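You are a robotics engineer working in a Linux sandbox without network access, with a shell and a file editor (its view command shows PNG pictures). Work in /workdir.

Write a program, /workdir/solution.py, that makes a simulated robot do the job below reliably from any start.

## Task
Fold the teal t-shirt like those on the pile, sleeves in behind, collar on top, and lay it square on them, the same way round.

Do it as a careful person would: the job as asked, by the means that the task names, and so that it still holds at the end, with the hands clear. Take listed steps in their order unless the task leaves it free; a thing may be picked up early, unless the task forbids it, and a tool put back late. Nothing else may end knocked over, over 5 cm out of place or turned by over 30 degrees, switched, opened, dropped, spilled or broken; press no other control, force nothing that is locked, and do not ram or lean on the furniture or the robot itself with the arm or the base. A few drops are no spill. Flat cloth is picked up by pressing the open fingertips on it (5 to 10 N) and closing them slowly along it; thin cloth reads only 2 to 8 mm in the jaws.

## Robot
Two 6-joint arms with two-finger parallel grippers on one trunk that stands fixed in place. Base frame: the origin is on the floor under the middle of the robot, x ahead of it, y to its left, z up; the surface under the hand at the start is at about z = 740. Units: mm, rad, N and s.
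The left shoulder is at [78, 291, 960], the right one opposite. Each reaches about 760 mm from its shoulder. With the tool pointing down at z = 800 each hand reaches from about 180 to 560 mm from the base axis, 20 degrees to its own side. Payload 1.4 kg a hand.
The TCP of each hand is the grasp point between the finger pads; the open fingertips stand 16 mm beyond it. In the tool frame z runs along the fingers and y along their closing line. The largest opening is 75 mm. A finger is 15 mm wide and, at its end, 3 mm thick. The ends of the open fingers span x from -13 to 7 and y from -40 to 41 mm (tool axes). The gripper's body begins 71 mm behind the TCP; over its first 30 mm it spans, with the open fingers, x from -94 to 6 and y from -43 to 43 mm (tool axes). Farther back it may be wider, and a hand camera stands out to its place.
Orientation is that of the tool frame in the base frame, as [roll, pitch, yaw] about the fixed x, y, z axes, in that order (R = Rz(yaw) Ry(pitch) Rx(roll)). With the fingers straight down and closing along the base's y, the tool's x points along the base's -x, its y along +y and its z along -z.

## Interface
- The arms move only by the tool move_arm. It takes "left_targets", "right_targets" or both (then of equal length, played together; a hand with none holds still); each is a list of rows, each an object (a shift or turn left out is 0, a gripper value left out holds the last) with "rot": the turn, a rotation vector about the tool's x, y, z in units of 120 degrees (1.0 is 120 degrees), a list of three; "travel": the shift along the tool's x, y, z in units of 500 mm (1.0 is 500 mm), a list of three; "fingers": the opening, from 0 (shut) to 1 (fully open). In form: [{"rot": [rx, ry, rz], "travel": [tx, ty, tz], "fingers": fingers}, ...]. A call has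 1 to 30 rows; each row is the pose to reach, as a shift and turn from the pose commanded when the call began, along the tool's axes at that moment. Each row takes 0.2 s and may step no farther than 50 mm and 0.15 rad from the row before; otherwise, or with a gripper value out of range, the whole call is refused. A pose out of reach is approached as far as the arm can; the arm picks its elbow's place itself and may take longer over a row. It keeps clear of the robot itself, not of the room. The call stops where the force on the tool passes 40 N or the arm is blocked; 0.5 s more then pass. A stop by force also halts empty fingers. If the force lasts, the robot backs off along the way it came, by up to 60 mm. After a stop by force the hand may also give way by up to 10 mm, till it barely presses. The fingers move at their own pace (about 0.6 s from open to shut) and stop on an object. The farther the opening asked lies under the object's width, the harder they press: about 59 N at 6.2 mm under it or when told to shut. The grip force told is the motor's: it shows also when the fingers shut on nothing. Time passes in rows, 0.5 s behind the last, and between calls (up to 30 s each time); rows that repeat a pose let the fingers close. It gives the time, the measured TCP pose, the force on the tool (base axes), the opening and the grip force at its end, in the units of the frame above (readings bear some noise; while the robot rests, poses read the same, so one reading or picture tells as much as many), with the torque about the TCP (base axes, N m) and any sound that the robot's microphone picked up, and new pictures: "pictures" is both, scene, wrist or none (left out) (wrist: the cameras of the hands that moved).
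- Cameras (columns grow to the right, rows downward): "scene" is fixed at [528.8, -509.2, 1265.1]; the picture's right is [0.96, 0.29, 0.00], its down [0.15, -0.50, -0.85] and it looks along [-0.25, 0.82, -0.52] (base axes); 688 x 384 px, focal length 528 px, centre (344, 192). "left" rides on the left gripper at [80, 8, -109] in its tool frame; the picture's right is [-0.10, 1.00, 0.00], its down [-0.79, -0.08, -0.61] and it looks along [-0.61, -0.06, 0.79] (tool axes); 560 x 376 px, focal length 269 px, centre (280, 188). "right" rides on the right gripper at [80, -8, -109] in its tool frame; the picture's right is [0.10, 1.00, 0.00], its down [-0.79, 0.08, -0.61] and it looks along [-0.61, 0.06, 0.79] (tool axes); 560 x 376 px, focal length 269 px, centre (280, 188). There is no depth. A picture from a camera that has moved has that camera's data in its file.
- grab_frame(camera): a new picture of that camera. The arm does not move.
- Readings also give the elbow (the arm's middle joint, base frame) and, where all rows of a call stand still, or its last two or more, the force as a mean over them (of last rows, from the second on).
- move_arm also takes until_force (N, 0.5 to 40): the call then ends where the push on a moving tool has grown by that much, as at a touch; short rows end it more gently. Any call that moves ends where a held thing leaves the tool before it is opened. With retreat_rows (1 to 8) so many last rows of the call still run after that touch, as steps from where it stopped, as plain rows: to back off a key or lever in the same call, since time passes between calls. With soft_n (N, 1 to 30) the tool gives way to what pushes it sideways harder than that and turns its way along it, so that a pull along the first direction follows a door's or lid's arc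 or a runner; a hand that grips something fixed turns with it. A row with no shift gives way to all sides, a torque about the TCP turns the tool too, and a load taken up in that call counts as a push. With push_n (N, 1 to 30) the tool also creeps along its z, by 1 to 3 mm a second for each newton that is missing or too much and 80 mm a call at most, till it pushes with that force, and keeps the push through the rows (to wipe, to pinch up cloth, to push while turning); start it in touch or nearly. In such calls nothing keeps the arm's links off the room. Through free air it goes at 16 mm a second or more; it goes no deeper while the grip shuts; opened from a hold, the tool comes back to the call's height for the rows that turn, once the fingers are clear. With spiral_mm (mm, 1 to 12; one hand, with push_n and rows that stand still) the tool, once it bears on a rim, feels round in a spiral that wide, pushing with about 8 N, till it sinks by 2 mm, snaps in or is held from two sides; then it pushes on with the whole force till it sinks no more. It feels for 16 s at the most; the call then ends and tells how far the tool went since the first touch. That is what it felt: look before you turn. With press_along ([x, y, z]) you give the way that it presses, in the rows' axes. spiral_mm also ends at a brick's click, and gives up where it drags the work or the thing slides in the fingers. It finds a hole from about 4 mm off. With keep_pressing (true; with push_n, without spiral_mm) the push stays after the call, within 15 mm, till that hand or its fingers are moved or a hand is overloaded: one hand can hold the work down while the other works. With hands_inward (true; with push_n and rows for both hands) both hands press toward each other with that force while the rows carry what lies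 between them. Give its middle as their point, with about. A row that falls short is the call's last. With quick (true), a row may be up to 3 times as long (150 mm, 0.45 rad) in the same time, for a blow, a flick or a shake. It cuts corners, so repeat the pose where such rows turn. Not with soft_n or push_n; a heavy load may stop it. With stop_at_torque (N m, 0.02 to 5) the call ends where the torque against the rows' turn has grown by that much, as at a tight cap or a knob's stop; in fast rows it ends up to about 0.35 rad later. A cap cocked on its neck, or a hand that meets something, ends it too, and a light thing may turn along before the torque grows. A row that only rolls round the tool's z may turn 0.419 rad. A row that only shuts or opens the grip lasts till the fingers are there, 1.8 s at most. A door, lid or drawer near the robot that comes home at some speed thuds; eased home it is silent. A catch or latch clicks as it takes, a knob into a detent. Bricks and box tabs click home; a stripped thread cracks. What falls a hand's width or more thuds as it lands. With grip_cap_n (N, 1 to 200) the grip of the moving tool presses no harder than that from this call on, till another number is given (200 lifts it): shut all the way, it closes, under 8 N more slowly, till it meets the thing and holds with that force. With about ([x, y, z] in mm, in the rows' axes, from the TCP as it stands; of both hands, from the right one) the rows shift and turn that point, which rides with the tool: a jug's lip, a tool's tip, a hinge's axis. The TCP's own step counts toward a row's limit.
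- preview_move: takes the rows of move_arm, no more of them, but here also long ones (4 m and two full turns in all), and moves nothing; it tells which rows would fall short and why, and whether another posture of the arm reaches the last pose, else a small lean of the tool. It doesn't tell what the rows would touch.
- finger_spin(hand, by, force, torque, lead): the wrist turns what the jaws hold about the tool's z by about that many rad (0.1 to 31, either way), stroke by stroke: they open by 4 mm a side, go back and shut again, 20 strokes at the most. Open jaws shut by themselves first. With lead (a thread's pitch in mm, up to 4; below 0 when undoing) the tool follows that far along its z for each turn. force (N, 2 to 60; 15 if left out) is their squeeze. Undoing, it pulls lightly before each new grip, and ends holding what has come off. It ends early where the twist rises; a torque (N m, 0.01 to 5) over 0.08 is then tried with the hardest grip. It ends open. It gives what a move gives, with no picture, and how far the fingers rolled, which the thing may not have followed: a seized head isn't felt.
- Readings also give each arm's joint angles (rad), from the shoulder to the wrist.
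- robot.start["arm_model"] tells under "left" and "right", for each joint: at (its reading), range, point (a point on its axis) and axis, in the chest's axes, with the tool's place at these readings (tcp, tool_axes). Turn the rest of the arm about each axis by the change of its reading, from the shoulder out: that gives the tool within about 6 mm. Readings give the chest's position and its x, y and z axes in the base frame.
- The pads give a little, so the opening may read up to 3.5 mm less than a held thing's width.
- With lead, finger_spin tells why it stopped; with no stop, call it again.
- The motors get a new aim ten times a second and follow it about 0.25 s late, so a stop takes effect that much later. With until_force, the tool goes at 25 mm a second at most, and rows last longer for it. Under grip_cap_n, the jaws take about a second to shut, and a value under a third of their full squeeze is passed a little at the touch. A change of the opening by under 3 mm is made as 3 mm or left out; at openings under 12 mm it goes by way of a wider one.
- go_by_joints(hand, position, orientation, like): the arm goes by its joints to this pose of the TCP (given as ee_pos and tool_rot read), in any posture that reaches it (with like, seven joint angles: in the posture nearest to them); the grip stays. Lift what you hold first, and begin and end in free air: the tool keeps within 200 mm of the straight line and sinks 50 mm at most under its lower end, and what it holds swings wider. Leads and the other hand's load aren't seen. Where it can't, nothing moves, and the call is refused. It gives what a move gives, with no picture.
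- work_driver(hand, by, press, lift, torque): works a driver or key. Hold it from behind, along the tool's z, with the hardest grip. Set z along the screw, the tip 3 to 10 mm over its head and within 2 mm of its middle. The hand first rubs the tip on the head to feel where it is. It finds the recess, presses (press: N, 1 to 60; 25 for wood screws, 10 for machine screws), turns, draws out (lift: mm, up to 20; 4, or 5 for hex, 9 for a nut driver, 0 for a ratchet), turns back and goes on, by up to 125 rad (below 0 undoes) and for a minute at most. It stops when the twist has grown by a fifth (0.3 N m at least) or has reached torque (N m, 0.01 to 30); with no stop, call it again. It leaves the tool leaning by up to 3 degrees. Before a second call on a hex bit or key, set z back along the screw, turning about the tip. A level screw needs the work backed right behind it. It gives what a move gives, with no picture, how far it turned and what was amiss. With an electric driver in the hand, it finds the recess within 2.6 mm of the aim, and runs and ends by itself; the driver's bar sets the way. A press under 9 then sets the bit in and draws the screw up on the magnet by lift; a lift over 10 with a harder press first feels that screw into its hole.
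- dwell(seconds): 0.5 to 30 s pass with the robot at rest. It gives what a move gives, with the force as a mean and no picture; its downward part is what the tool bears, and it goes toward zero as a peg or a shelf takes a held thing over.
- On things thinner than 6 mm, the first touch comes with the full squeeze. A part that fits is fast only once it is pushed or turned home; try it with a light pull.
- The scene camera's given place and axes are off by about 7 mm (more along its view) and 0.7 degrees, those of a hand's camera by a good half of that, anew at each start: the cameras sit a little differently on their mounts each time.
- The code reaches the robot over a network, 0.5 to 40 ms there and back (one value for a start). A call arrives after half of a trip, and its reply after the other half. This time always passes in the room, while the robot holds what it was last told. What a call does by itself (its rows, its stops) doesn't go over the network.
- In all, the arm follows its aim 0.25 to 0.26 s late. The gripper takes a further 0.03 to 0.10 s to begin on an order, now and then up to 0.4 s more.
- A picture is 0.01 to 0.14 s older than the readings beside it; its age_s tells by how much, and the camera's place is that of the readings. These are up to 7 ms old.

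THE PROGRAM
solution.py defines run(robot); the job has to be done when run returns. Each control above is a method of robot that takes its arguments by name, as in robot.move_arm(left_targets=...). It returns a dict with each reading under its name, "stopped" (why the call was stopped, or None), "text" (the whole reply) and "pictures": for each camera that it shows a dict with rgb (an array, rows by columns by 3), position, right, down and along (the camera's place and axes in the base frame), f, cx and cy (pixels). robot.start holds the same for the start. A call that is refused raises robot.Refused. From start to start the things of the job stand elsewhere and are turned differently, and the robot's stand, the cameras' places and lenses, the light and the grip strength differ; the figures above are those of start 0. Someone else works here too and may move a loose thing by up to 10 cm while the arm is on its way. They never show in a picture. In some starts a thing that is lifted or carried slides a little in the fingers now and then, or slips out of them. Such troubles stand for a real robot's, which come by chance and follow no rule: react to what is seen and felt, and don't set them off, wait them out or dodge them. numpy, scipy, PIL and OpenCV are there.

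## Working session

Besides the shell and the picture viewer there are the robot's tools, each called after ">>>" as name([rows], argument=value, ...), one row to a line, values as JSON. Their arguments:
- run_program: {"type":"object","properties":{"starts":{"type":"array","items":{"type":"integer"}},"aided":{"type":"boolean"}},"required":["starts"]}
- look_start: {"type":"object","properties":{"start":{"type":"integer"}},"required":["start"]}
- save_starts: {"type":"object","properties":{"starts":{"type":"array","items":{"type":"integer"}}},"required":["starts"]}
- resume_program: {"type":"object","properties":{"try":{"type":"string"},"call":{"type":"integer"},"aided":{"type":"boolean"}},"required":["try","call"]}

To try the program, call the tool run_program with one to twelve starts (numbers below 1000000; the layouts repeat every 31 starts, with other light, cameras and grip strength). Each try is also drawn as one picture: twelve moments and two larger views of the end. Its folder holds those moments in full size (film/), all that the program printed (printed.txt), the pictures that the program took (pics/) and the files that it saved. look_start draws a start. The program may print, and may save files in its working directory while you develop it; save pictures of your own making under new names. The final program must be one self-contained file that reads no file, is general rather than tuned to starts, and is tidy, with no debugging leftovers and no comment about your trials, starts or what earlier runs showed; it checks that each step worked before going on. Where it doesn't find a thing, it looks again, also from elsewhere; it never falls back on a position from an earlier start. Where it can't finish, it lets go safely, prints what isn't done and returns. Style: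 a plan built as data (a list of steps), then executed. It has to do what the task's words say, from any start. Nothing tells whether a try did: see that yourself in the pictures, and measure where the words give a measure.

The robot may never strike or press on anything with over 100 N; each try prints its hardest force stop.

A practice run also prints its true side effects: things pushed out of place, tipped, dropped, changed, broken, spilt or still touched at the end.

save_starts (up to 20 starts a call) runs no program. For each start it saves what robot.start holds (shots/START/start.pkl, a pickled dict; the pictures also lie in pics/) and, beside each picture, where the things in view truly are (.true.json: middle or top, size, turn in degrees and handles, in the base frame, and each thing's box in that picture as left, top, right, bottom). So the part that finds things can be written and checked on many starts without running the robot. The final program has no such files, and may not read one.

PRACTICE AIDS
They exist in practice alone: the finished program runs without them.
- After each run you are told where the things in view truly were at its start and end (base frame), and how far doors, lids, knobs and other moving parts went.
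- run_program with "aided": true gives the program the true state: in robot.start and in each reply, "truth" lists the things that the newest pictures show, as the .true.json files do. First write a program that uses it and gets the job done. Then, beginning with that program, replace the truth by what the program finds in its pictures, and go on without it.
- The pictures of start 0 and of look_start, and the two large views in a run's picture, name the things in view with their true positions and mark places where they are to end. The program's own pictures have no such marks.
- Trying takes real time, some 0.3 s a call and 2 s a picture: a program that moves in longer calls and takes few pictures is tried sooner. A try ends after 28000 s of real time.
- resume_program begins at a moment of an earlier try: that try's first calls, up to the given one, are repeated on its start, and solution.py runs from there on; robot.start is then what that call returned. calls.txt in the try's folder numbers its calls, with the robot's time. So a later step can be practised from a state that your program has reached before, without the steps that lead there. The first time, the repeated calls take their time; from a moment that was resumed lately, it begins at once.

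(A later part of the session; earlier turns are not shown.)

```bash
cd /workdir && cat p5_job.py
```

```text
# ---------------------------------------------------------------- finding and holding the shirt

WORK_SPOT, PILE_SPOT = np.array([450.0, 0.0]), np.array([410.0, -420.0])
GOOD_MATCH = 0.6
TRIES = 4
EMPTY_GAP = 0.6

# How to pinch: the opening to begin with, how deep under the table to aim, the least gap of a good hold.
Pinch = namedtuple('Pinch', 'opening depth least')


class Job:
    """What is known of the shirt and the pile, and the ways to look at them and to take hold."""

    def __init__(self, robot):
        self.arms = Arms(robot)
        self.shirt = Shape(FLAT, Frame(*(WORK_SPOT - [200.0, 0.0]), 10.0))
        self.pile = self.home = None
        self.flat_views, self.earlier_calibration = [], self.arms.calibration

    def views_from(self, poses):
        if not self.arms.travel(poses, fingers=1, hold=1, pictures='both'):
            self.arms.grip(poses, 1, pictures='both')
        return self.arms.views()

    def look(self, spot, yaw=60.0, distance=300.0, height=380.0):
        """Views of a spot from both hands, one at each side of it."""
        return self.views_from({'left': viewpoint(spot, -yaw, distance, height),
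                                'right': viewpoint(spot, yaw, distance, height)})

    def look_right(self, spot, aside, distance=220.0, height=380.0):
        """Views of a spot that only the right hand gets near."""
        yaw = bearing(spot[:2] - ARM_BASE['right'][:2]) + aside
        return self.views_from({'right': viewpoint(spot, yaw, distance, height)})

    def locate(self, views, guess, others):
        """The best fit of a shape, begun where it is expected and at each flower that isn't another shape's."""
        calibration, frames = self.arms.calibration, [guess.frame]
        taken = [shape.marks()[0] for shape in others]
        for view in views:
            for _, frame in view.flowers(calibration, guess.lay.print_height):
                flower = frame.at(FLOWER_U)[:2]
                if all(np.linalg.norm(flower - other) > 60 for other in taken):
                    frames.append(frame)
                    taken.append(flower)
        fits = [fit_shape(views, guess.moved_to(frame), calibration, others)[0] for frame in frames]
        return max(fits, key=lambda shape: (shape.match + 0.15 * (shape is fits[0])) * shape.plausible())

    def spots_shirt(self, views, guess):
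        """Whether these views show the shirt lying that way; if so it is updated. Flat, it also calibrates the arms."""
        others = [self.pile] if self.pile and guess.lay != ON_PILE else []
        found = self.locate(views, guess, others)
        if found.match < GOOD_MATCH or not found.plausible():
            return False
        if found.lay == FLAT:
            if np.linalg.norm(found.outline() - guess.outline(), axis=1).max() > 25:
                self.forget_views()
            self.flat_views += views
            found, self.arms.calibration = fit_shape(self.flat_views, found, self.earlier_calibration, others)
        self.shirt = found
        return True

    def forget_views(self):
        self.flat_views, self.earlier_calibration = [], self.arms.calibration

    def finds_shirt(self, guess):
        """Looks for the shirt where it is expected, and from elsewhere if it doesn't show there."""
        self.forget_views()
        spot, views = guess.middle(), []
        if guess.lay == ON_PILE:
            for aside in (-35, 55, 10):
                views += self.look_right(spot, aside, 220, 420)
            return self.spots_shirt(views, guess)
        for spot, yaw, height in ((spot, 60, 380), (spot, 25, 400), (WORK_SPOT, 45, 430)):
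            views += self.look(spot, yaw, height=height)
            if self.spots_shirt(views, guess):
                return True
        return False

    def look_again(self, guess):
        if not self.finds_shirt(guess):
            raise Trouble("the shirt doesn't lie as it should")

    def undisturbed(self, views):
        """Whether close views still show the shirt where it was."""
        shirt, calibration = self.shirt, self.arms.calibration
        if not edges_in_place(views, shirt, calibration, [self.pile]):
            return False
        return self.spots_shirt(views, shirt) if shirt.lay == FLAT else flower_in_place(views, shirt, calibration)

    def press(self, places, opening, depth):
        """Presses the fingertips on the cloth at the poses that places() gives for the shirt as it lies."""
        arms = self.arms

        def targets():
            poses = raised(places(self.shirt), -depth)
            return raised(make_room(poses, arms.others(poses), level=True)[0], depth)

        def aloft(poses):
            return apart(raised(poses, 130), 110 * (len(poses) - 1))

        confirmed = False
        for _ in range(TRIES):
            poses = targets()
            arms.travel(aloft(poses), raised(poses, 100), fingers=opening)
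            arms.move(raised(poses, 2 * HOVER), step=40.0, level=True, hold=1, pictures='wrist')
            if self.undisturbed(arms.views()) or confirmed:
                poses = targets()
                arms.trim(poses)
                if arms.set_down(poses, depth):
                    return poses
            arms.travel(raised(poses, 110), aloft(poses))
            before = self.shirt.marks()
            self.look_again(self.shirt)
            confirmed = np.linalg.norm(self.shirt.marks() - before, axis=1).max() < 10
        raise Trouble("the hands can't be set down on the cloth")

    def pinch(self, places, how):
        """Presses and closes the fingers. A hand that holds too little cloth tries again a little aside and deeper."""
        arms = self.arms
        for _ in range(2):
            poses = slack = self.press(places, how.opening, how.depth)
            for attempt, aside in enumerate((5.0, -3.0, 9.0, None)):
                arms.grip(slack, 0)
                slack = {hand: pose for hand, pose in poses.items() if arms.gap(hand) < how.least}
                if not slack:
                    return poses
                if aside is None:
                    break
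                arms.grip(slack, how.opening)
                slack = {hand: pose + np.r_[aside * toward(pose[3]), 0, 0, 0] for hand, pose in slack.items()}
                arms.set_down(slack, how.depth + 2 * attempt + 2)
            arms.let_go(poses)
            self.look_again(self.shirt)
        raise Trouble('the fingers get no hold on the cloth')

    def carry(self, keys, step, **options):
        """Moves with cloth in the jaws, and tells whether that went through with the cloth still there."""
        self.arms.move(*keys, step=step, fingers=0, **options)
        return not self.arms.reply['stopped'] and all(self.arms.gap(hand) > EMPTY_GAP for hand in keys[0])

    def release(self, hands, **options):
        """Lets go; a hand that still holds the cloth up lowers it first."""
        poses = {hand: self.arms.pose(hand) for hand in hands if EMPTY_GAP < self.arms.gap(hand) < 15}
        lowered = {hand: np.r_[pose[:2], TABLE + 65, pose[3:]] for hand, pose in poses.items() if pose[2] > TABLE + 75}
        if lowered:
            self.arms.move(lowered, step=15.0)
        self.arms.let_go(hands, **options)

    def perform(self, action):
        """Runs an action, which may tell how the shirt should lie after it. While it lies as before, tries again."""
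        for _ in range(TRIES):
            expected = action(self)
            if expected is None or (expected is not self.shirt and self.finds_shirt(expected)):
                return
            self.look_again(self.shirt)
        raise Trouble('the shirt stays as it was')


# ---------------------------------------------------------------- the steps

def find_shirt(job):
    views = job.arms.views()
    for yaw, distance, height in ((30, 300, 400), (70, 280, 360)):
        views += job.look(WORK_SPOT, yaw, distance, height)
    seat_cameras(job.arms.calibration, views)
    if not job.spots_shirt(views, job.shirt):
        job.look_again(job.shirt)
    job.spots_shirt(job.look(job.shirt.frame.at(280), 65, 260, 310), job.shirt)


def find_pile(job):
    """Looks for the pile with the right hand, then takes it in from two sides."""
    guess = job.pile or Shape(PILE, Frame(*(PILE_SPOT - [FLOWER_U, 0.0]), 0.0))
    middle = guess.middle()
    for spot in (middle, middle + [0, -130], middle + [100, 60], middle + [-100, 0]):
        guess = job.locate(job.look_right(spot, 10, 270, 420), guess, [job.shirt])
        if guess.match < GOOD_MATCH:
            continue
        guess = job.locate(job.look_right(guess.middle(), -35) + job.look_right(guess.middle(), 55), guess, [job.shirt])
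        if guess.match > GOOD_MATCH:
            job.pile = guess
            return
    raise Trouble("the pile can't be seen")


HEM_X, DRAG_U, DRAG_V, SKEW = 228.0, 25.0, 120.0, 10.0


def draw_near(job):
    """Drags the shirt by its hem until the fold lines are within reach.

    One that lies askew is dragged by its farther corner alone, which also sets it straighter."""
    def hem(shirt, pull=0.0, height=0.0):
        frame = shirt.frame
        return {hand: pose_at(frame.at(DRAG_U, side * DRAG_V, height) - [pull, 0, 0], frame.angle)
                for hand, side in zip(HANDS, SIDES) if side * frame.angle < SKEW}

    def way():
        return np.mean([pose[0] for pose in hem(job.shirt).values()]) - HEM_X - DRAG_U

    for _ in range(TRIES):
        if way() < 25:
            return
        job.press(hem, 0.3, 9)
        shirt, pull = job.shirt, max(way(), 0) + 8
        job.arms.move(hem(shirt, pull, -9), step=12.0, level=True, hold=1)
        job.arms.move(hem(shirt, pull - 8, 30), hem(shirt, pull - 20, 110), step=30.0)
        job.look_again(shirt.moved_to(shirt.frame._replace(x=shirt.frame.x - pull)))
    if way() > 50:
        raise Trouble("the shirt doesn't follow the hands")


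# Where a side's fold line is pinched, as u and v at the hem and at the shoulder. The first crease rolls
# outward while the second is made. The lower half is folded narrower, so that the upper half covers it.
FIRST_LINE, SECOND_LINE = ((30.0, 81.0), (392.0, 82.0)), ((30.0, 82.0), (392.0, 89.0))
SIDE_PINCH = Pinch(0.55, 18.0, 1.9)
# The way of that line: inward, height, roll.
SIDE_UP = ((15, 70, 0), (70, 150, 0), (150, 190, 0))
SIDE_DOWN = ((150, 160, 12), (60, 75, 25), (10, 40, 25))
SIDE_OUT = ((0, 30, 25), (-15, 8, 25))


def fold_side(job, side, line, landing):
    """Lifts a fold line until the flap hangs, and lays it down outward over the flap in the frame landing() gives."""
    (hem_u, hem_v), (shoulder_u, shoulder_v) = line
    far, near = HANDS[::side]

    def hands(frame, inward=0.0, height=0.0, roll=0.0, stretch=3.0, tilt=20.0):
        shoulder = frame.at(shoulder_u + stretch, side * (shoulder_v - inward), height)
        hem = frame.at(hem_u - stretch, side * (hem_v - inward), height)
        return {far: pose_at(shoulder, frame.angle, tilt, -side * roll), near: pose_at(hem, frame.angle, -8, -side * roll / 2)}

    tilt = job.pinch(lambda shirt: hands(shirt.frame, stretch=0), SIDE_PINCH)[far][4]
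    start, end = job.shirt.frame, landing(job.shirt.frame)
    up, down, out = ([hands(frame, *key, tilt=tilt) for key in keys]
                     for frame, keys in ((start, SIDE_UP), (start, SIDE_DOWN), (end, SIDE_OUT)))
    if job.carry(up, 30.0, hold=2):
        job.carry(down + out, 22.0, hold=1)
    job.release(HANDS)
    return Shape(ONE_SIDE[side] if job.shirt.lay == FLAT else STRIP, end)


def fold_first_side(job):
    """Folds the side behind that leaves both folds within easy reach, and sets the shirt straight in laying it down."""
    def landing(frame, side):
        return Frame(HEM_X, side * max(0, *(side * frame.at(u)[1] for u, _ in FIRST_LINE)), 0.0)

    def reach(frame, side, v):
        return np.linalg.norm((frame.at(FIRST_LINE[1][0], side * v) - ARM_BASE[HANDS[::side][0]])[:2])

    def strain(side):
        end = landing(job.shirt.frame, side)
        return max(reach(job.shirt.frame, side, 80), reach(end, -side, 60)) + abs(end.y) / 4

    side = min(SIDES, key=strain)
    return fold_side(job, side, FIRST_LINE, lambda start: landing(start, side))


def fold_second_side(job):
    return fold_side(job, -job.shirt.lay.folded[0], SECOND_LINE, lambda start: start)


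HALF_PINCH, HALF_SHARE = Pinch(0.62, 15.0, 3.0), 0.452
# The way of the pinched middle line: ahead, height, roll.
HALF_UP = ((8, 50, 0), (30, 95, 0), (75, 138, 0), (135, 160, 0))
HALF_OVER = ((-25, 165, 10), (-65, 142, 15))
HALF_DOWN = ((-105, 90, 20), (-128, 40, 30), (-140, 14, 30))


def fold_in_half(job):
    """Lifts the strip's middle, carries it ahead, then draws it back over the lower half, which turns under."""
    def hands(shirt, ahead=0.0, height=0.0, roll=0.0, inset=17.0):
        box, length, width = shirt.box()
        u = length * (HALF_SHARE - 0.5) + ahead
        return {hand: pose_at(box.at(u, side * (width / 2 - inset), height), box.angle - 90 * side, 35, side * roll)
                for hand, side in zip(HANDS, SIDES)}

    job.pinch(hands, HALF_PINCH)
    strip = job.shirt
    for keys, step, hold in ((HALF_UP, 30.0, 1), (HALF_OVER, 35.0, 0), (HALF_DOWN, 25.0, 1)):
        if not job.carry([hands(strip, *key, inset=14) for key in keys], step, hold=hold):
            break
    job.release(HANDS)
    return Shape(BUNDLE, Frame(*strip.frame.at(HALF_DOWN[-1][0] - 15)[:2], strip.frame.angle))


PARKED = {'left': pose_at([380.0, 380.0, 980.0], -20, 15), 'right': pose_at([380.0, -480.0, 1000.0], -10, 15)}
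STAGING, LINE_UP = Frame(650.0, 0.0, 5.0), 262.0
SLIDE_U, SLIDE_YAW, SLIDE_DEPTH, SLIDE_LAG = -35.0, -25.0, 5.0, 14.0


def park(job, hands=HANDS):
    job.arms.travel({hand: PARKED[hand] for hand in hands}, fingers=1)


def slide_ahead(job):
    """Slides the folded shirt forward, which leaves room for the pile between it and the robot."""
    def hand(box, ahead=0.0, height=0.0):
        return {'left': pose_at(box.at(SLIDE_U + ahead, 0.0, height), box.angle + SLIDE_YAW, 15)}

    for _ in range(TRIES):
        if miss(job.shirt.box()[0], STAGING, (20, 35, 9)) < 1:
            return
        park(job, ['right'])
        job.press(lambda shirt: hand(shirt.box()[0]), 1.0, SLIDE_DEPTH)
        start = job.shirt.box()[0]
        job.arms.move(hand(STAGING, SLIDE_LAG * np.sign(STAGING.x - start.x), -SLIDE_DEPTH), step=12.0, level=True, hold=1)
        job.arms.let_go(['left'], 50.0, 70.0)
        job.look_again(job.shirt.carried(start, STAGING))
    raise Trouble("the folded shirt doesn't follow the hand")


def push(job, stroke, poses):
    """Makes a stroke with the hand's poses given for it. Tells whether the fingers got down beside the pile."""
    arms, (hand,) = job.arms, poses[0]
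    park(job, [other for other in HANDS if other != hand])
    arms.travel(raised(poses[0], 200), raised(poses[0], 110), fingers=1)
    arms.move(raised(poses[0], 45), poses[0], step=14.0, level=True)
    landed = arms.pose(hand)[2] < TABLE + 18
    if landed:
        arms.move(*poses[1:-1], step=14.0, level=True)
        pose = arms.pose(hand)
        arms.move({hand: pose + np.r_[poses[-1][hand][:3] - poses[-2][hand][:3] + 5 * UP, 0, 0, 0]}, level=True)
    arms.travel(raised({hand: arms.pose(hand)}, 170))
    return landed


def steer_pile(job, goal, tolerance):
    """Pushes the pile to a goal stroke by stroke, and looks after each where it has got to."""
    loaded = job.shirt.lay == ON_PILE
    for _ in range(2 * TRIES):
        start = job.pile.box()[0]
        if miss(start, goal, tolerance) < 1:
            return
        stroke, poses = next_stroke(start, goal, tolerance, *((None, 0) if loaded else (job.shirt.box()[0], 32)))
        end = stroke.box() if push(job, stroke, poses) else start
        park(job, ['left'])
        if loaded:
            before = job.shirt.box()[0]
            job.look_again(job.shirt.carried(start, end))
            job.pile = job.pile.carried(before, job.shirt.box()[0])
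        else:
            job.pile = job.pile.carried(start, end)
            find_pile(job)
    if miss(job.pile.box()[0], goal, tolerance) > 2:
        raise Trouble("the pile doesn't follow the hand")


def fetch_pile(job):
    """Brings the pile into line with the folded shirt, where both hands reach it."""
    job.home, box = job.home or job.pile.box()[0], job.shirt.box()[0]
    steer_pile(job, Frame(*box.at(-LINE_UP)[:2], box.angle), (16, 12, 6))


EDGE_PINCH, EDGE_U, PILE_TOP, LIFT = Pinch(0.62, 15.0, 3.0), 8.0, 42.0, 135.0
LAND_U = 10.0


def lay_on_pile(job):
    """Lifts the folded edge by its corners and draws the shirt over the pile."""
    def hands(box, ahead=0.0, height=0.0, roll=0.0, inset=14.0):
        _, length, width = job.shirt.box()
        u = EDGE_U - length / 2 + ahead
        return {hand: pose_at(box.at(u, side * (width / 2 - inset), height), box.angle - 90 * side, 33, side * roll)
                for hand, side in zip(HANDS, SIDES)}

    job.pinch(lambda shirt: hands(shirt.box()[0], inset=17), EDGE_PINCH)
    start, pile = job.shirt.box()[0], job.pile.box()[0]
    end = Frame(*pile.at(LAND_U)[:2], pile.angle)
    job.carry([hands(start, 0, 45, 5), hands(start, -8, LIFT, 15)], 20.0)
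    job.carry([hands(end, 170, LIFT + 10, 20), hands(end, 90, LIFT + 15, 22)], 20.0)
    job.arms.trim(HANDS)
    job.carry([hands(end, 35, PILE_TOP + 65, 25), hands(end, 10, PILE_TOP + 35, 27), hands(end, 0, PILE_TOP + 14, 27)], 15.0, hold=1)
    job.release(HANDS)
    park(job, ['left'])
    return Shape(ON_PILE, job.pile.frame)


def put_pile_back(job):
    steer_pile(job, job.home, (24, 24, 12))


PLAN = [
    ('find the shirt', find_shirt),
    ('find the pile', find_pile),
    ('draw the shirt within reach', draw_near),
    ('fold the first side and sleeve behind', fold_first_side),
    ('fold the second side and sleeve behind', fold_second_side),
    ('fold the lower half behind', fold_in_half),
    ('slide the folded shirt ahead', slide_ahead),
    ('see where the pile is now', find_pile),
    ('bring the pile within reach of both hands', fetch_pile),
    ('lay the shirt on the pile', lay_on_pile),
    ('put the pile back in its place', put_pile_back),
    ('take the hands away', park),
]


def execute(job, plan):
    for index, (_, action) in enumerate(plan):
        try:
            job.perform(action)
        except (Trouble, job.arms.robot.Refused) as trouble:
            job.release(HANDS)
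            print(f"Stopped, as {trouble}. Not done: {'; '.join(name for name, _ in plan[index:])}.")
            return


def run(robot):
    execute(Job(robot), PLAN)
```

```bash
cd /workdir && cat p1_arm.py p3_move.py
```

```text
"""Fold a t-shirt like those on the pile and lay it square on them.

The shirt lies face up. Each fold is made by pinching the fold line with both hands, lifting it and
laying it down over the hanging flap, which so ends up behind. The right hand then takes the folded
shirt by its right edge and draws it onto the pile.

Units are mm and degrees. A hand's pose is [x, y, z, yaw, tilt, roll]: the place of its fingertips,
its heading, and how far the fingers lean toward that heading and to the left of it.
On a shirt, u runs from the hem to the collar and v from its middle line to the left.
"""
from collections import namedtuple

import cv2
import numpy as np
from scipy.optimize import least_squares
from scipy.spatial.transform import Rotation

TABLE = 740.0
UP = np.array([0.0, 0.0, 1.0])
HANDS = ('left', 'right')


class Trouble(Exception):
    """A step did not work and can't be put right."""


# ---------------------------------------------------------------- geometry

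def toward(angle):
    return np.array([np.cos(np.radians(angle)), np.sin(np.radians(angle)), 0.0])


def bearing(vector):
    return np.degrees(np.arctan2(vector[1], vector[0]))


def wrap(angle):
    return (angle + 180) % 360 - 180


def turn(rotation_vector):
    return Rotation.from_rotvec(np.radians(rotation_vector)).as_matrix()


def turn_between(start, end):
    return np.degrees(Rotation.from_matrix(end @ start.T).as_rotvec())


class Frame(namedtuple('Frame', 'x y angle')):
    """Axes u and v that lie on the table."""

    def at(self, u, v=0.0, height=0.0):
        return np.array([self.x, self.y, TABLE + height]) + u * toward(self.angle) + v * toward(self.angle + 90)

    def axes(self):
        return np.array([toward(self.angle)[:2], toward(self.angle + 90)[:2]])

    def to_world(self, points):
        return np.asarray(points) @ self.axes() + [self.x, self.y]

    def to_local(self, points):
        return (np.asarray(points)[..., :2] - [self.x, self.y]) @ self.axes().T


# ---------------------------------------------------------------- the arms' build

ARM_BASE = {'left': np.array([60.0, 300.0, 960.0]), 'right': np.array([60.0, -300.0, 960.0])}
UPPER_ARM, FOREARM, ELBOW_KINK, WRIST_LINK = 264.0, 252.2, 0.24, 74.0
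FINGERTIP = np.array([-3.0, 0.0, 16.0])
WRIST = np.array([-44.0, 0.0, -166.4])
CAMERA = np.array([80.0, 0.0, -109.0])
FINGERS_DOWN = np.diag([-1.0, 1.0, -1.0])
# Balls that cover an arm: link (tool, wrist, forearm, upper arm), centre in the link's axes, radius.
BALLS = np.array([
    [0, -4, 37, 1, 22], [0, -4, -37, 1, 22], [0, -81, 52, -60, 26], [0, -81, -52, -60, 26],
    [0, -1, 59, -54, 19], [0, -1, -59, -54, 19], [0, -43, 0, -155, 43], [0, 90, 0, -121, 21],
    [1, -3, 0, -9, 46], [1, -66, 0, -4, 49], [1, -2, 0, -69, 61],
    [2, -8, 0, 221, 55], [2, -24, 0, 163, 46], [2, -51, 0, 25, 93], [3, 3, 0, 172, 55]], float)
HAND_BALLS = 11
CLEARANCE = 15.0


def pose_at(point, yaw, tilt=0.0, roll=0.0):
    return np.r_[point, yaw, tilt, roll].astype(float)


def raised(poses, height):
    return {hand: pose + np.r_[height * UP, 0, 0, 0] for hand, pose in poses.items()}


def apart(poses, distance):
    """The poses shifted each to its hand's own side."""
    return {hand: pose + [0, np.sign(ARM_BASE[hand][1]) * distance, 0, 0, 0, 0] for hand, pose in poses.items()}


def tool_of(pose):
    """The TCP and the tool's axes for a pose."""
    axes = Rotation.from_euler('ZXY', [pose[3], pose[5], -pose[4]], degrees=True).as_matrix() @ FINGERS_DOWN
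    return pose[:3] - axes @ FINGERTIP, axes


def pose_of(tcp, axes):
    yaw, roll, pitch = Rotation.from_matrix(axes @ FINGERS_DOWN).as_euler('ZXY', degrees=True)
    return pose_at(tcp + axes @ FINGERTIP, yaw, -pitch, roll)


class Posture:
    """How an arm stands when its tool is at a given place."""

    def __init__(self, hand, tcp, axes):
        wrist, base = tcp + axes @ WRIST, ARM_BASE[hand]
        out = toward(bearing(wrist - base))
        across = np.array([-out[1], out[0], 0.0])

        def link(origin, lean):
            sin, cos = np.sin(lean), np.cos(lean)
            return np.array([out * cos - UP * sin, across, out * sin + UP * cos, origin]).T

        pitch = np.arctan2(axes[:, 2] @ out, axes[2, 2]) % (2 * np.pi)
        last = link(wrist, pitch)
        shoulder, knuckle = base + 20 * out, wrist - WRIST_LINK * last[:, 2]
        span = knuckle - shoulder
        length = np.linalg.norm(span)
        bend = np.arccos(np.clip((length ** 2 - UPPER_ARM ** 2 - FOREARM ** 2) / (2 * UPPER_ARM * FOREARM), -1, 1))
        lean = np.arctan2(span @ out, span[2]) - np.arctan2(FOREARM * np.sin(bend), UPPER_ARM + FOREARM * np.cos(bend))
        upper = link(shoulder, lean)
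        elbow = shoulder + UPPER_ARM * upper[:, 2]
        spin = np.arctan2(np.linalg.det([last[:, 0], axes[:, 0], axes[:, 2]]), last[:, 0] @ axes[:, 0])
        self.links = np.array([np.c_[axes, tcp], last, link(elbow, lean + bend), upper])
        self.joints = [(UP, base), (across, shoulder), (across, elbow), (across, knuckle),
                       (last[:, 0], wrist), (axes[:, 2], wrist)]
        self.slack = min(UPPER_ARM + FOREARM - length, 200 * min(
            lean + 1.5, 3.05 - bend - ELBOW_KINK, 1.536 - abs(pitch - lean - bend - ELBOW_KINK),
            1.53 - abs(np.arcsin(axes[:, 2] @ across)), 2.06 - abs(spin)))

    def balls(self):
        return np.einsum('kij,kj->ki', self.links[BALLS[:, 0].astype(int)], np.c_[BALLS[:, 1:4], np.ones(len(BALLS))])


def clearances(poses):
    """Room left to the joints' ends, the trunk, the table and the other arm."""
    room, balls, radius = [], [], BALLS[:, 4]
    for hand, pose in poses.items():
        posture = Posture(hand, *tool_of(pose))
        balls.append(posture.balls())
        x, y, z = balls[-1][:HAND_BALLS].T
        outside = np.c_[x - 154, abs(y) - 427, z - 854]
        beam = np.linalg.norm(np.maximum(outside, 0), axis=1) + np.minimum(outside.max(1), 0)
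        column = np.linalg.norm([x - 44, abs(y) - 300, np.maximum(z - 968, 0)], axis=0) - 63
        room += [posture.slack, (np.minimum(beam, column) - radius[:HAND_BALLS]).min(),
                 (z - radius[:HAND_BALLS])[2:].min() - TABLE + 40]
    if len(balls) == 2:
        room.append((np.linalg.norm(balls[0][:, None] - balls[1], axis=-1) - radius - radius[:, None]).min() + 11)
    return np.array(room)


def make_room(poses, others, shift=False, guess=None, level=False):
    """The nearest poses that leave room, and the change made.

    The hands are turned; with shift they are also moved, and with level they keep their roll."""
    hands = list(poses)
    wanted = np.array([poses[hand] for hand in hands])
    first = 0 if shift else 3
    weights = np.tile([0.03, 0.03, 0.03, 0.2, 0.1, 3.0 if level else 0.15][first:], len(hands))

    def changed(change):
        return dict(zip(hands, wanted + np.pad(change.reshape(len(hands), -1), ((0, 0), (first, 0)))))

    def lack(change):
        return np.minimum(clearances({**others, **changed(change)}) - CLEARANCE, 0)

    change = np.zeros(len(weights))
    if lack(change).any():
        offset = 5.0  # keeps the solver's first steps from being tiny
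        change = least_squares(lambda x: np.r_[weights * (x - offset), lack(x - offset)],
                               (change if guess is None else guess) + offset,
                               xtol=1e-3, ftol=1e-3, max_nfev=30).x - offset
    return changed(change), change


# ---------------------------------------------------------------- how far the readings are off

SEAT_SHIFT, SEAT_TURN = 2.6, 0.2


def _swing(axis, pivot, point):
    return np.r_[np.radians(np.cross(axis, point - pivot)), axis]


def _slide(direction):
    return np.r_[direction, 0.0, 0.0, 0.0]


def error_modes(hand, tcp, axes, point, camera=False):
    """Ways in which an arm differs from its readings, each at its usual size.

    A column tells how a point that rides on the tool shifts and turns. The first is the arm's flex
    under its own weight; then come offsets of the joints and the base, slow drifts across the table,
    and the seat of the camera."""
    joints = Posture(hand, tcp, axes).joints
    home = ARM_BASE[hand] + [420.0, 0.0, -170.0]
    home_joints = Posture(hand, home, FINGERS_DOWN).joints

    def flex(index, load):
        axis, pivot = joints[index]
        return _swing(axis, pivot, point) * (np.cross(UP, load - pivot) @ axis) / 300

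    mass = tcp - 100 * axes[:, 2]
    modes = [0.56 * flex(1, joints[2][1]) + 0.33 * flex(2, mass) + 1.08 * flex(3, mass) + 2.34 * flex(4, mass)
             + _swing(np.array([0.0, -0.5, 0.0]), ARM_BASE[hand], point) + _slide([2.0, 0.0, -2.0])]
    modes += [0.35 * flex(3, mass), 0.5 * flex(4, mass)]
    for size, joint, at_home in zip((0.4, 0.4, 0.3, 2.2, 2.0, 2.0), joints, home_joints):
        modes.append(size * (_swing(*joint, point) - _slide(_swing(*at_home, home)[:3])))
    for axis in np.eye(3):
        modes += [3 * _slide(axis), 0.3 * _swing(axis, ARM_BASE[hand], point), 0.3 * _swing(axis, tcp, point)]
        for distance in (tcp - [420.0, 0.0, 950.0]) / 200:
            modes += [0.12 * distance * _swing(axis, tcp, point), 1.2 * distance * _slide(axis)]
    modes += [camera * SEAT_SHIFT * _slide(axis) for axis in axes.T]
    modes += [camera * SEAT_TURN * _swing(axis, point, point) for axis in axes.T]
    return np.array(modes).T


MODES = 42
SCENE_MODES = np.diag([5.0, 5.0, 5.0, 0.45, 0.45, 0.45])
UNKNOWNS = {'left': slice(0, MODES), 'right': slice(MODES, 2 * MODES), 'scene': slice(2 * MODES, 2 * MODES + 6)}


class Calibration:
    """A Gaussian belief about the errors of both arms and of the scene camera."""

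    def __init__(self):
        self.mean = np.zeros(2 * MODES + 6)
        self.precision = np.eye(len(self.mean))
        for flex in (0, MODES):
            self.mean[flex], self.precision[flex, flex] = 1.0, 50.0

    def observe(self, jacobian, values, noise):
        self.precision = self.precision + jacobian.T @ jacobian / noise ** 2
        self.mean = self.mean + np.linalg.solve(self.precision, jacobian.T @ (values - jacobian @ self.mean) / noise ** 2)

    def adjust(self, hand, pose, sign):
        """The true pose for one that is read (sign 1), or the reading for a true one (sign -1)."""
        tcp, axes = tool_of(pose)
        error = sign * error_modes(hand, tcp, axes, tcp) @ self.mean[UNKNOWNS[hand]]
        return pose_of(tcp + error[:3], turn(error[3:]) @ axes)


# ---------------------------------------------------------------- moving

ROW_SHIFT, ROW_TURN, ROWS_PER_CALL = 49.0, 8.45, 30
HOVER, FULL_GAP = 22.0, 75.0


class Arms:
    """Moves the hands through true poses, allowing for the arms' errors and for how they trail."""

    def __init__(self, robot):
        self.robot, self.reply = robot, robot.start
        self.calibration = Calibration()
        self.command = {hand: self.reading(hand) for hand in HANDS}
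        self.lag = {hand: np.zeros(6) for hand in HANDS}

    def reading(self, hand):
        return pose_of(*read_tool(self.reply, hand))

    def pose(self, hand):
        return self.calibration.adjust(hand, self.reading(hand), 1)

    def gap(self, hand):
        return self.reply[hand + '_finger_gap']

    def views(self):
        return [View(name, self.reply) for name in self.reply.get('pictures') or {}]

    def trim(self, hands):
        """Takes the hands' present lag behind their command into the moves that follow."""
        for hand in hands:
            self.lag[hand] = self.reading(hand) - self.command[hand]

    def others(self, hands):
        return {hand: pose for hand, pose in self.command.items() if hand not in hands}

    def move(self, *keys, step=25.0, shift=False, level=False, hold=0, **options):
        """Goes through the keys, each a pose for the same hands. Tells whether it got to the last."""
        hands = list(keys[0])
        others, change = self.others(hands), None
        path, last = [{hand: self.command[hand] for hand in hands}], self.command
        for key in keys:
            key = {hand: self.calibration.adjust(hand, key[hand], -1) - self.lag[hand] for hand in hands}
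            key = make_room(key, others, shift, level=level)[0]
            ways = np.array([key[hand] - last[hand] for hand in hands])
            count = int(max(np.linalg.norm(ways[:, :3], axis=1).max() / step, np.linalg.norm(ways[:, 3:], axis=1).max() / 7.5)) + 1
            for share in np.arange(1, count + 1) / count:
                poses = {hand: last[hand] + share * way for hand, way in zip(hands, ways)}
                poses, change = make_room(poses, others, shift, change, level)
                path += split_step(path[-1], poses)
            last = key
        return self.play(path[1:] + path[-1:] * hold, **options)

    def grip(self, hands, opening, **options):
        return self.play([{hand: self.command[hand] for hand in hands}], fingers=opening, **options)

    def play(self, path, fingers=None, pictures=None, **options):
        for first in range(0, len(path), ROWS_PER_CALL):
            part = path[first:first + ROWS_PER_CALL]
            call = {hand + '_targets': [row(self.command[hand], poses[hand], fingers) for poses in part] for hand in part[0]}
            if pictures and first + ROWS_PER_CALL >= len(path):
                call['pictures'] = pictures
            self.reply = self.robot.move_arm(**call, **options)
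            if self.reply['stopped'] or 'out of reach' in self.reply['text']:
                self.command.update({hand: self.reading(hand) for hand in part[0]})
                return False
            self.command.update(part[-1])
        return True

    def travel(self, *keys, **options):
        """A move through free air, which may give way to the robot itself."""
        for hand in keys[0]:
            self.lag[hand] = np.zeros(6)
        return self.move(*keys, step=45.0, shift=True, **options)

    def set_down(self, poses, depth):
        """Presses the fingertips on these places by aiming so deep below them."""
        self.move(raised(poses, HOVER), step=14.0, level=True, hold=1)
        self.trim(poses)
        return self.move(raised(poses, -depth), step=14.0, level=True, hold=1)

    def let_go(self, hands, back=30.0, rise=90.0):
        """Opens the fingers a little and draws them out of the cloth along their length."""
        self.grip(hands, min(1.0, max(0.3, *(self.gap(hand) / FULL_GAP for hand in hands))))
        drawn = {}
        for hand in hands:
            pose = self.calibration.adjust(hand, self.command[hand] + self.lag[hand], 1)
            drawn[hand] = pose - np.r_[back * tool_of(pose)[1][:, 2], 0, 0, 0]
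        self.move(drawn, step=20.0)
        self.move(raised(drawn, rise), step=40.0, shift=True)


def row(start, pose, fingers):
    (origin, axes), (tcp, turned) = tool_of(start), tool_of(pose)
    target = {'travel': ((tcp - origin) @ axes / 500).tolist(), 'rot': (turn_between(axes, turned) @ axes / 120).tolist()}
    return target if fingers is None else {**target, 'fingers': float(fingers)}


def split_step(start, end):
    """The poses from start to end in steps that one row may take."""
    size = 0.0
    for hand in end:
        (origin, axes), (tcp, turned) = tool_of(start[hand]), tool_of(end[hand])
        size = max(size, np.linalg.norm(tcp - origin) / ROW_SHIFT, np.linalg.norm(turn_between(axes, turned)) / ROW_TURN)
    count = 1 if size < 1 else int(1.2 * size) + 1
    return [{hand: start[hand] + (end[hand] - start[hand]) * (index + 1) / count for hand in end} for index in range(count)]


def viewpoint(spot, yaw, distance=300.0, height=380.0):
    """The pose from which a hand's camera has a spot in the part of its picture that the fingers leave free."""
    pose = pose_at(np.zeros(3), yaw, np.degrees(np.arctan2(distance, height)) - 19)
    camera = np.r_[spot[:2], TABLE + height] - distance * toward(yaw)
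    pose[:3] = camera - tool_of(pose)[1] @ (CAMERA - FINGERTIP)
    return pose
```

```bash
cd /workdir && cat p2_eye.py
```

```text
# ---------------------------------------------------------------- pictures

FLOWER_U, FLOWER_AREA = 323.6, 3950.0
LEAF = np.array([-54.6, -11.0])
FINGER_ENDS = np.array([[5.2, -39.4, 16.0], [5.2, 39.4, 16.0]])


class View:
    """One picture, reduced to the cloth's edges against the wood and to the colours of its print."""

    def __init__(self, name, reply):
        picture = reply['pictures'][name]
        self.name = name
        self.place = np.array(picture['position'], float)
        self.axes = Rotation.from_matrix(np.array([picture[key] for key in ('right', 'down', 'along')]).T).as_matrix()
        self.focal, self.centre = picture['f'], np.array([picture['cx'], picture['cy']])
        self.modes = SCENE_MODES if name == 'scene' else error_modes(name, *read_tool(reply, name), self.place, True)
        red, green, blue = cv2.GaussianBlur(picture['rgb'].astype('f4'), (0, 0), 1.0).transpose(2, 0, 1)
        self._find_edges(red, green, blue)
        self._find_print(red, green, blue)
        self.fingertips = None
        if name != 'scene' and reply[name + '_finger_gap'] > 74:
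            self.fingertips = self._find_fingertips(picture['rgb'], *read_tool(reply, name))

    def _rays(self, pixels):
        return np.c_[(pixels + 0.5 - self.centre) / self.focal, np.ones(len(pixels))]

    def _find_edges(self, red, green, blue):
        cool = (green + blue) / 2 - red
        share = 2 * cool / (red + green + blue + 15)
        teal = (share > 0.2) & (green > 0.8 * blue) & (blue > 0.7 * green)
        wood = (share < -0.14) & (green > 1.08 * blue) & (red > green)
        rims = cv2.findContours((cool > 0).astype('u1'), cv2.RETR_LIST, cv2.CHAIN_APPROX_NONE)[0]
        pixels = np.vstack([np.zeros((0, 2), int)] + [rim[::3, 0] for rim in rims if len(rim) > 40])
        pixels = pixels[((pixels > 4) & (pixels < np.array(cool.shape[::-1]) - 5)).all(1)]

        def sample(image, at):
            return image[np.rint(at[:, 1]).astype(int), np.rint(at[:, 0]).astype(int)]

        slope = np.stack([sample(part, pixels) for part in np.gradient(cool)[::-1]], 1)
        steep = np.linalg.norm(slope, axis=1) + 1e-6
        inward = slope / steep[:, None]
        good = sample(teal, pixels + 4 * inward) & sample(wood, pixels - 4 * inward) & (steep > 2)
        pixels = pixels - inward * np.clip(sample(cool, pixels) / steep, 0, 1.5)[:, None]
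        self.edge_rays = self._rays(pixels[good])
        outward = np.c_[-inward[good], (inward[good] * self.edge_rays[:, :2]).sum(1)]
        self.edge_normals = outward / np.linalg.norm(outward, axis=1)[:, None]

    def _find_print(self, red, green, blue):
        total = red + green + blue + 15
        pink = ((red - green) / total > 0.015) & ((blue - green) / total > -0.02)
        pink = cv2.morphologyEx(pink.astype('u1'), cv2.MORPH_OPEN, np.ones((3, 3)))
        leafy = ((green - blue) / total > 0.045) & ((green - red) / total > -0.012) & (red > 0.95 * blue)
        grey = np.ptp([red, green, blue], axis=0) < 0.09 * total
        self.blooms, self.prints = [], []
        for rim in cv2.findContours(pink, cv2.RETR_EXTERNAL, cv2.CHAIN_APPROX_NONE)[0]:
            if len(rim) < 40:
                continue
            self.blooms.append(self._rays(rim[:, 0]))
            bloom = cv2.drawContours(np.zeros_like(pink), [rim], 0, 1, -1)
            light = np.median(green[bloom > 0])
            reach = cv2.distanceTransform(1 - bloom, cv2.DIST_L2, 3) < 0.4 * np.ptp(rim[:, 0], axis=0).max()
            labels = cv2.connectedComponents((leafy & (green > 0.7 * light)).astype('u1'))[1]
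            near = labels[reach & (labels > 0)]
            if not len(near):
                continue
            leaf = labels == np.bincount(near).argmax()
            around = cv2.dilate(bloom | leaf, np.ones((9, 9))) > 0
            border = around[[0, -1]].any() or around[:, [0, -1]].any()
            if not border and (around & grey & (green < 0.55 * light)).sum() < 5:
                self.prints.append((self.blooms[-1], self._rays(np.argwhere(leaf)[:, ::-1])))

    def _find_fingertips(self, rgb, tcp, axes):
        """Where the open fingers' ends seem to lie in the tool's x and y, or None."""
        seat, into_tool, found = (self.place - tcp) @ axes, axes.T @ self.axes, []
        for end in FINGER_ENDS:
            ray = (end - seat) @ into_tool
            left, top = np.rint(ray[:2] / ray[2] * self.focal + self.centre).astype(int) - 24
            window = cv2.resize(rgb[top:top + 49, left:left + 49].astype('f4'), None, fx=3, fy=3)
            colour = np.ptp(cv2.GaussianBlur(window, (0, 0), 1.5), axis=2)
            grey = cv2.morphologyEx((colour < 0.55 * np.median(colour[:40])).astype('u1'), cv2.MORPH_OPEN, np.ones((7, 7)))
            count, labels, sizes, _ = cv2.connectedComponentsWithStats(grey)
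            if count < 2:
                return None
            rows, columns = np.nonzero(labels == 1 + sizes[1:, cv2.CC_STAT_AREA].argmax())
            apex = (np.array([[columns[rows < rows.min() + 6].mean(), rows.min()]]) - 1) / 3 + [left, top]
            ray = into_tool @ self._rays(apex)[0]
            found.append(seat[:2] + ray[:2] * (end[2] - seat[2]) / ray[2])
        return np.array(found)

    def corrected(self, calibration):
        return self.moved(self.modes @ calibration.mean[UNKNOWNS[self.name]])

    def moved(self, error):
        return self.place + error[:3], turn(error[3:]) @ self.axes

    def flowers(self, calibration, height):
        """The flowers that show whole, taken to lie at this height: their rays and the frames they stand for."""
        place, axes = self.corrected(calibration)
        found = []
        for rim, leaf in self.prints:
            bloom = cv2.moments(cast(place, rim @ axes.T, TABLE + height)[0].astype('f4'))
            if not 0.6 < bloom['m00'] / FLOWER_AREA < 1.5:
                continue
            middle = np.array([bloom['m10'], bloom['m01']]) / bloom['m00']
            points, depth = cast(place, leaf @ axes.T, TABLE + height)
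            leaf = np.average(points, axis=0, weights=depth ** 3)
            if not 0.8 < np.linalg.norm(leaf - middle) / np.linalg.norm(LEAF) < 1.2:
                continue
            rays = (np.c_[[middle, leaf], [TABLE + height] * 2] - place) @ axes
            angle = wrap(bearing(leaf - middle) - bearing(LEAF))
            found.append((rays / rays[:, 2:], Frame(*(middle - FLOWER_U * toward(angle)[:2]), angle)))
        return found


def seat_cameras(calibration, views):
    """Learns how the hands' cameras sit from where they show the fingertips."""
    for hand in HANDS:
        seen = [view.fingertips for view in views if view.name == hand and view.fingertips is not None]
        if len(seen) < 3:
            continue
        rays = np.repeat(FINGER_ENDS - CAMERA, 2, 0)
        shifts = np.c_[np.tile(np.eye(2), (2, 1)), -rays[range(4), [0, 1, 0, 1]] / rays[:, 2]]
        jacobian = np.zeros((4, len(calibration.mean)))
        jacobian[:, UNKNOWNS[hand]][:, -6:] = np.c_[SEAT_SHIFT * shifts, SEAT_TURN * np.radians(np.cross(rays, shifts))]
        calibration.observe(jacobian, (FINGER_ENDS[:, :2] - np.median(seen, axis=0)).ravel(), 0.8)


def read_tool(reply, hand):
    return np.array(reply[hand + '_ee_pos'], float), Rotation.from_euler('xyz', reply[hand + '_tool_rot']).as_matrix()


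def cast(place, rays, level):
    """Where rays from a place meet a level, and their depth there."""
    depth = (level - place[2]) / np.minimum(rays[:, 2], -1e-3)
    return place[:2] + depth[:, None] * rays[:, :2], depth


# ---------------------------------------------------------------- the shirt's shape

BODY_HALF, CREASE = 166.5, 90.0
SLEEVE = [(262.6, 166.3), (247.3, 203.5), (335.7, 260.0), (345.7, 250.6), (401.7, 152.4)]
COLLAR = [(436.5, 66.0), (449.6, 53.0), (441.0, 41.0), (435.5, 20.0)]
NECK_U, COLLAR_U, SHOULDER_SLOPE = 434.0, 446.0, 0.403
SIDES = LEFT, RIGHT = 1, -1

# How the shirt lies: which sides are folded behind, the u of its near end, how thick it is, how round its
# edges are, how high its print lies, and how far its near end and its print may be from where they are expected.
Lay = namedtuple('Lay', 'folded end thickness radius print_height end_doubt print_doubt')
FLAT = Lay((), 0.0, 4.0, 2.0, 4.0, 0.1, 6.0)
ONE_SIDE = {side: Lay((side,), 0.0, 10.0, 5.0, 14.0, 6.0, 4.0) for side in SIDES}
STRIP = Lay(SIDES, 4.0, 16.0, 8.0, 22.0, 8.0, 3.0)
BUNDLE = Lay(SIDES, 208.0, 26.0, 11.0, 30.0, 20.0, 3.0)
PILE = Lay(SIDES, 217.0, 36.0, 8.0, 36.0, 8.0, 3.0)
ON_PILE = Lay(SIDES, 212.0, 66.0, 11.0, 72.0, 5.0, 2.0)


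class Shape:
    """A shirt's outline on the table.

    Its numbers are the frame of the hem's middle and, for the left and the right side, the u of the
    near end and the crease's distance from the middle line at the near end and at the shoulder."""

    def __init__(self, lay, frame):
        self.lay = lay
        self.numbers = np.r_[frame, [lay.end, CREASE, CREASE] * 2].astype(float)
        self.match = 0.0

    def with_numbers(self, numbers):
        shape = Shape(self.lay, self.frame)
        shape.numbers = np.array(numbers)
        return shape

    def moved_to(self, frame):
        return self.with_numbers(np.r_[frame, self.numbers[3:]])

    def carried(self, start, end):
        """The shape, moved along with a frame that goes from start to end."""
        return self.moved_to(Frame(*end.to_world(start.to_local(self.frame.at(0))), self.frame.angle + end.angle - start.angle))

    @property
    def frame(self):
        return Frame(*self.numbers[:3])

    def side(self, side):
        return self.numbers[3:6] if side == LEFT else self.numbers[6:9]

    def crease(self, side, u):
        end, near, far = self.side(side)
        return near + (far - near) * (u - end) / (428.0 - end)

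    def outline(self):
        """Its corners, clockwise from the near left one."""
        halves = []
        for side in SIDES:
            end, near, far = self.side(side)
            if side in self.lay.folded:
                corners = [(end, near), (COLLAR[0][0] - SHOULDER_SLOPE * (far - COLLAR[0][1]), far)]
            else:
                corners = [(end, BODY_HALF)] + SLEEVE
            halves.append(np.array(corners + COLLAR) * [1, side])
        return self.frame.to_world(np.vstack([halves[0], [(NECK_U, 0.0)], halves[1][::-1]]))

    def marks(self):
        return self.frame.to_world([(FLOWER_U, 0.0), LEAF + (FLOWER_U, 0.0)])

    def middle(self):
        return self.frame.at((self.lay.end + COLLAR_U) / 2)[:2]

    def doubt(self):
        return np.r_[200.0, 200.0, 30.0, np.tile([self.lay.end_doubt, 20.0, 20.0], 2)]

    def plausible(self):
        """Whether its creases and its near end are about where this way of lying has them."""
        ends = [self.side(side)[0] - self.lay.end for side in SIDES]
        creases = [self.side(side)[1:].mean() - CREASE for side in self.lay.folded]
        return np.abs(ends + creases).max() < 45

    def box(self):
        """The frame at the middle of a shirt with both sides folded, along its creases; its length and width."""
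        (left_end, left_near, left_far), (right_end, right_near, right_far) = self.side(LEFT), self.side(RIGHT)
        near = self.frame.at((left_end + right_end) / 2, (left_near - right_near) / 2)
        far = self.frame.at(COLLAR_U, (left_far - right_far) / 2)
        width = (left_near + left_far + right_near + right_far) / 2
        return Frame(*(near + far)[:2] / 2, bearing(far - near)), np.linalg.norm(far - near), width


def edge_points(view, place, axes, lay):
    """A view's edges as points of the outline, allowing for its thickness and roundness."""
    rays, normals = view.edge_rays @ axes.T, view.edge_normals @ axes.T
    level = TABLE + np.where(normals[:, 2] > 0, lay.thickness - lay.radius, lay.radius) + lay.radius * normals[:, 2]
    points, depth = cast(place, rays, level)
    flat = np.linalg.norm(normals[:, :2], axis=1)[:, None]
    return points + normals[:, :2] / flat * lay.radius * (1 - flat), normals[:, :2] / flat, rays, depth


def nearest_edges(points, facing, outline):
    """For each point the nearest edge that faces the same way: its index, the place on it, its normal, the distance."""
    steps = np.roll(outline, -1, 0) - outline
    lengths = np.linalg.norm(steps, axis=1) + 1e-9
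    normals = np.c_[-steps[:, 1], steps[:, 0]] / lengths[:, None]
    offsets = points[:, None] - outline
    along = np.clip((offsets * steps).sum(2) / lengths ** 2, 0, 1)
    distance = np.linalg.norm(offsets - along[..., None] * steps, axis=2) + 1e3 * (facing @ normals.T < 0.6)
    edge, each = distance.argmin(1), np.arange(len(points))
    return edge, along[each, edge], normals[edge], distance[each, edge]


def fit_shape(views, guess, calibration, others):
    """Fits a shape, and the cameras' errors with it, to the views. Gives the shape and the new calibration.

    Edges that belong to the other shapes are left out. The shape's match is the share of the edges
    near it that lie on its outline."""
    count, shared = len(guess.numbers), len(calibration.mean)
    own = np.tile([0.7, 0.7, 0.7, 0.15, 0.15, 0.15], len(views))
    start = np.r_[guess.numbers, calibration.mean, 0 * own]
    prior = np.diag(np.r_[guess.doubt(), np.ones(shared), own] ** -2.0)
    belief = slice(count, count + shared)
    prior[belief, belief] = calibration.precision
    state, lay = start.copy(), guess.lay
    flowers = [view.flowers(calibration, lay.print_height) for view in views]
    usable = [clear_of(view, calibration, others) for view in views]
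    for scale in (30, 20, 12, 8, 5, 3, 3, 2, 2, 2):
        shape = guess.with_numbers(state[:count])
        outline, marks = shape.outline(), shape.marks()
        nudged = [shape.with_numbers(shape.numbers + 0.01 * step) for step in np.eye(count)]
        outline_slope = np.stack([other.outline() - outline for other in nudged], -1) / 0.01
        marks_slope = np.stack([other.marks() - marks for other in nudged], -1) / 0.01
        hessian, gradient, gaps = prior.copy(), prior @ (state - start), []
        for index, view in enumerate(views):
            columns = np.r_[np.arange(shared)[UNKNOWNS[view.name]] + count, count + shared + 6 * index + np.arange(6)]
            modes = np.c_[view.modes, np.eye(6)]
            place, axes = view.moved(modes @ state[columns])
            points, facing, rays, depth = (part[usable[index]] for part in edge_points(view, place, axes, lay))
            edge, along, normals, gap = nearest_edges(points, facing, outline)
            gaps.append(gap)
            misses = ((points - outline[edge]) * normals).sum(1)
            along = along[:, None, None]
            slopes = (1 - along) * outline_slope[edge] + along * np.roll(outline_slope, -1, 0)[edge]
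            noise = np.hypot(1.5 * depth / view.focal * np.linalg.norm(rays, axis=1) / -rays[:, 2], 2 + lay.radius / 2)
            weights = (gap < max(3 * scale, 15)) / (noise ** 2 * (1 + (gap / max(scale, lay.radius / 2)) ** 2))
            for flower, frame in flowers[index]:
                if np.linalg.norm(frame.at(FLOWER_U)[:2] - marks[0]) < 70:
                    flower = np.repeat(flower @ axes.T, 2, 0)
                    seen, far = cast(place, flower, TABLE + lay.print_height)
                    rays, depth = np.r_[rays, flower], np.r_[depth, far]
                    normals, misses = np.r_[normals, np.eye(2), np.eye(2)], np.r_[misses, (seen[::2] - marks).ravel()]
                    slopes = np.r_[slopes, np.repeat(marks_slope, 2, 0)]
                    weights = np.r_[weights, [lay.print_doubt ** -2.0] * 4]
            shifts = np.c_[normals, -(normals * rays[:, :2]).sum(1) / rays[:, 2]]
            by_camera = np.c_[shifts, np.radians(np.cross(depth[:, None] * rays, shifts))]
            jacobian = np.c_[-np.einsum('ni,nik->nk', normals, slopes), by_camera @ modes]
            columns = np.r_[np.arange(count), columns]
            hessian[np.ix_(columns, columns)] += jacobian.T @ (weights[:, None] * jacobian)
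            gradient[columns] += jacobian.T @ (weights * misses)
        state -= np.linalg.solve(hessian, gradient)
    shape, gaps = guess.with_numbers(state[:count]), np.concatenate(gaps)
    shape.match = (gaps < 6 + lay.radius / 2).sum() / ((gaps < 120).sum() + 10)
    learned = Calibration()
    learned.mean, learned.precision = state[belief], np.linalg.inv(np.linalg.inv(hessian)[belief, belief])
    return shape, learned


def clear_of(view, calibration, shapes):
    """Which of a view's edges are near enough to use and belong to none of these shapes."""
    place, axes = view.corrected(calibration)
    rays = view.edge_rays @ axes.T
    clear = rays[:, 2] < -0.3 * np.linalg.norm(rays, axis=1)
    for shape in shapes:
        points, facing = edge_points(view, place, axes, shape.lay)[:2]
        clear &= nearest_edges(points, facing, shape.outline())[3] > 18
    return clear


def edges_in_place(views, shape, calibration, others):
    """Whether most of the edges in these views lie on the shape's outline."""
    gaps = []
    for view in views:
        clear = clear_of(view, calibration, others)
        points, facing = edge_points(view, *view.corrected(calibration), shape.lay)[:2]
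        gaps += list(nearest_edges(points[clear], facing[clear], shape.outline())[3])
    return len(gaps) > 30 and np.median(gaps) < 12


def flower_in_place(views, shape, calibration):
    """Whether one of these views shows a good part of the shape's flower where it should be."""
    for view in views:
        place, axes = view.corrected(calibration)
        for rays in view.blooms:
            rim = cast(place, rays @ axes.T, TABLE + shape.lay.print_height)[0]
            large = cv2.contourArea(rim.astype('f4')) > 0.3 * FLOWER_AREA
            if large and np.linalg.norm(rim - shape.marks()[0], axis=1).max() < 64:
                return True
    return False
```

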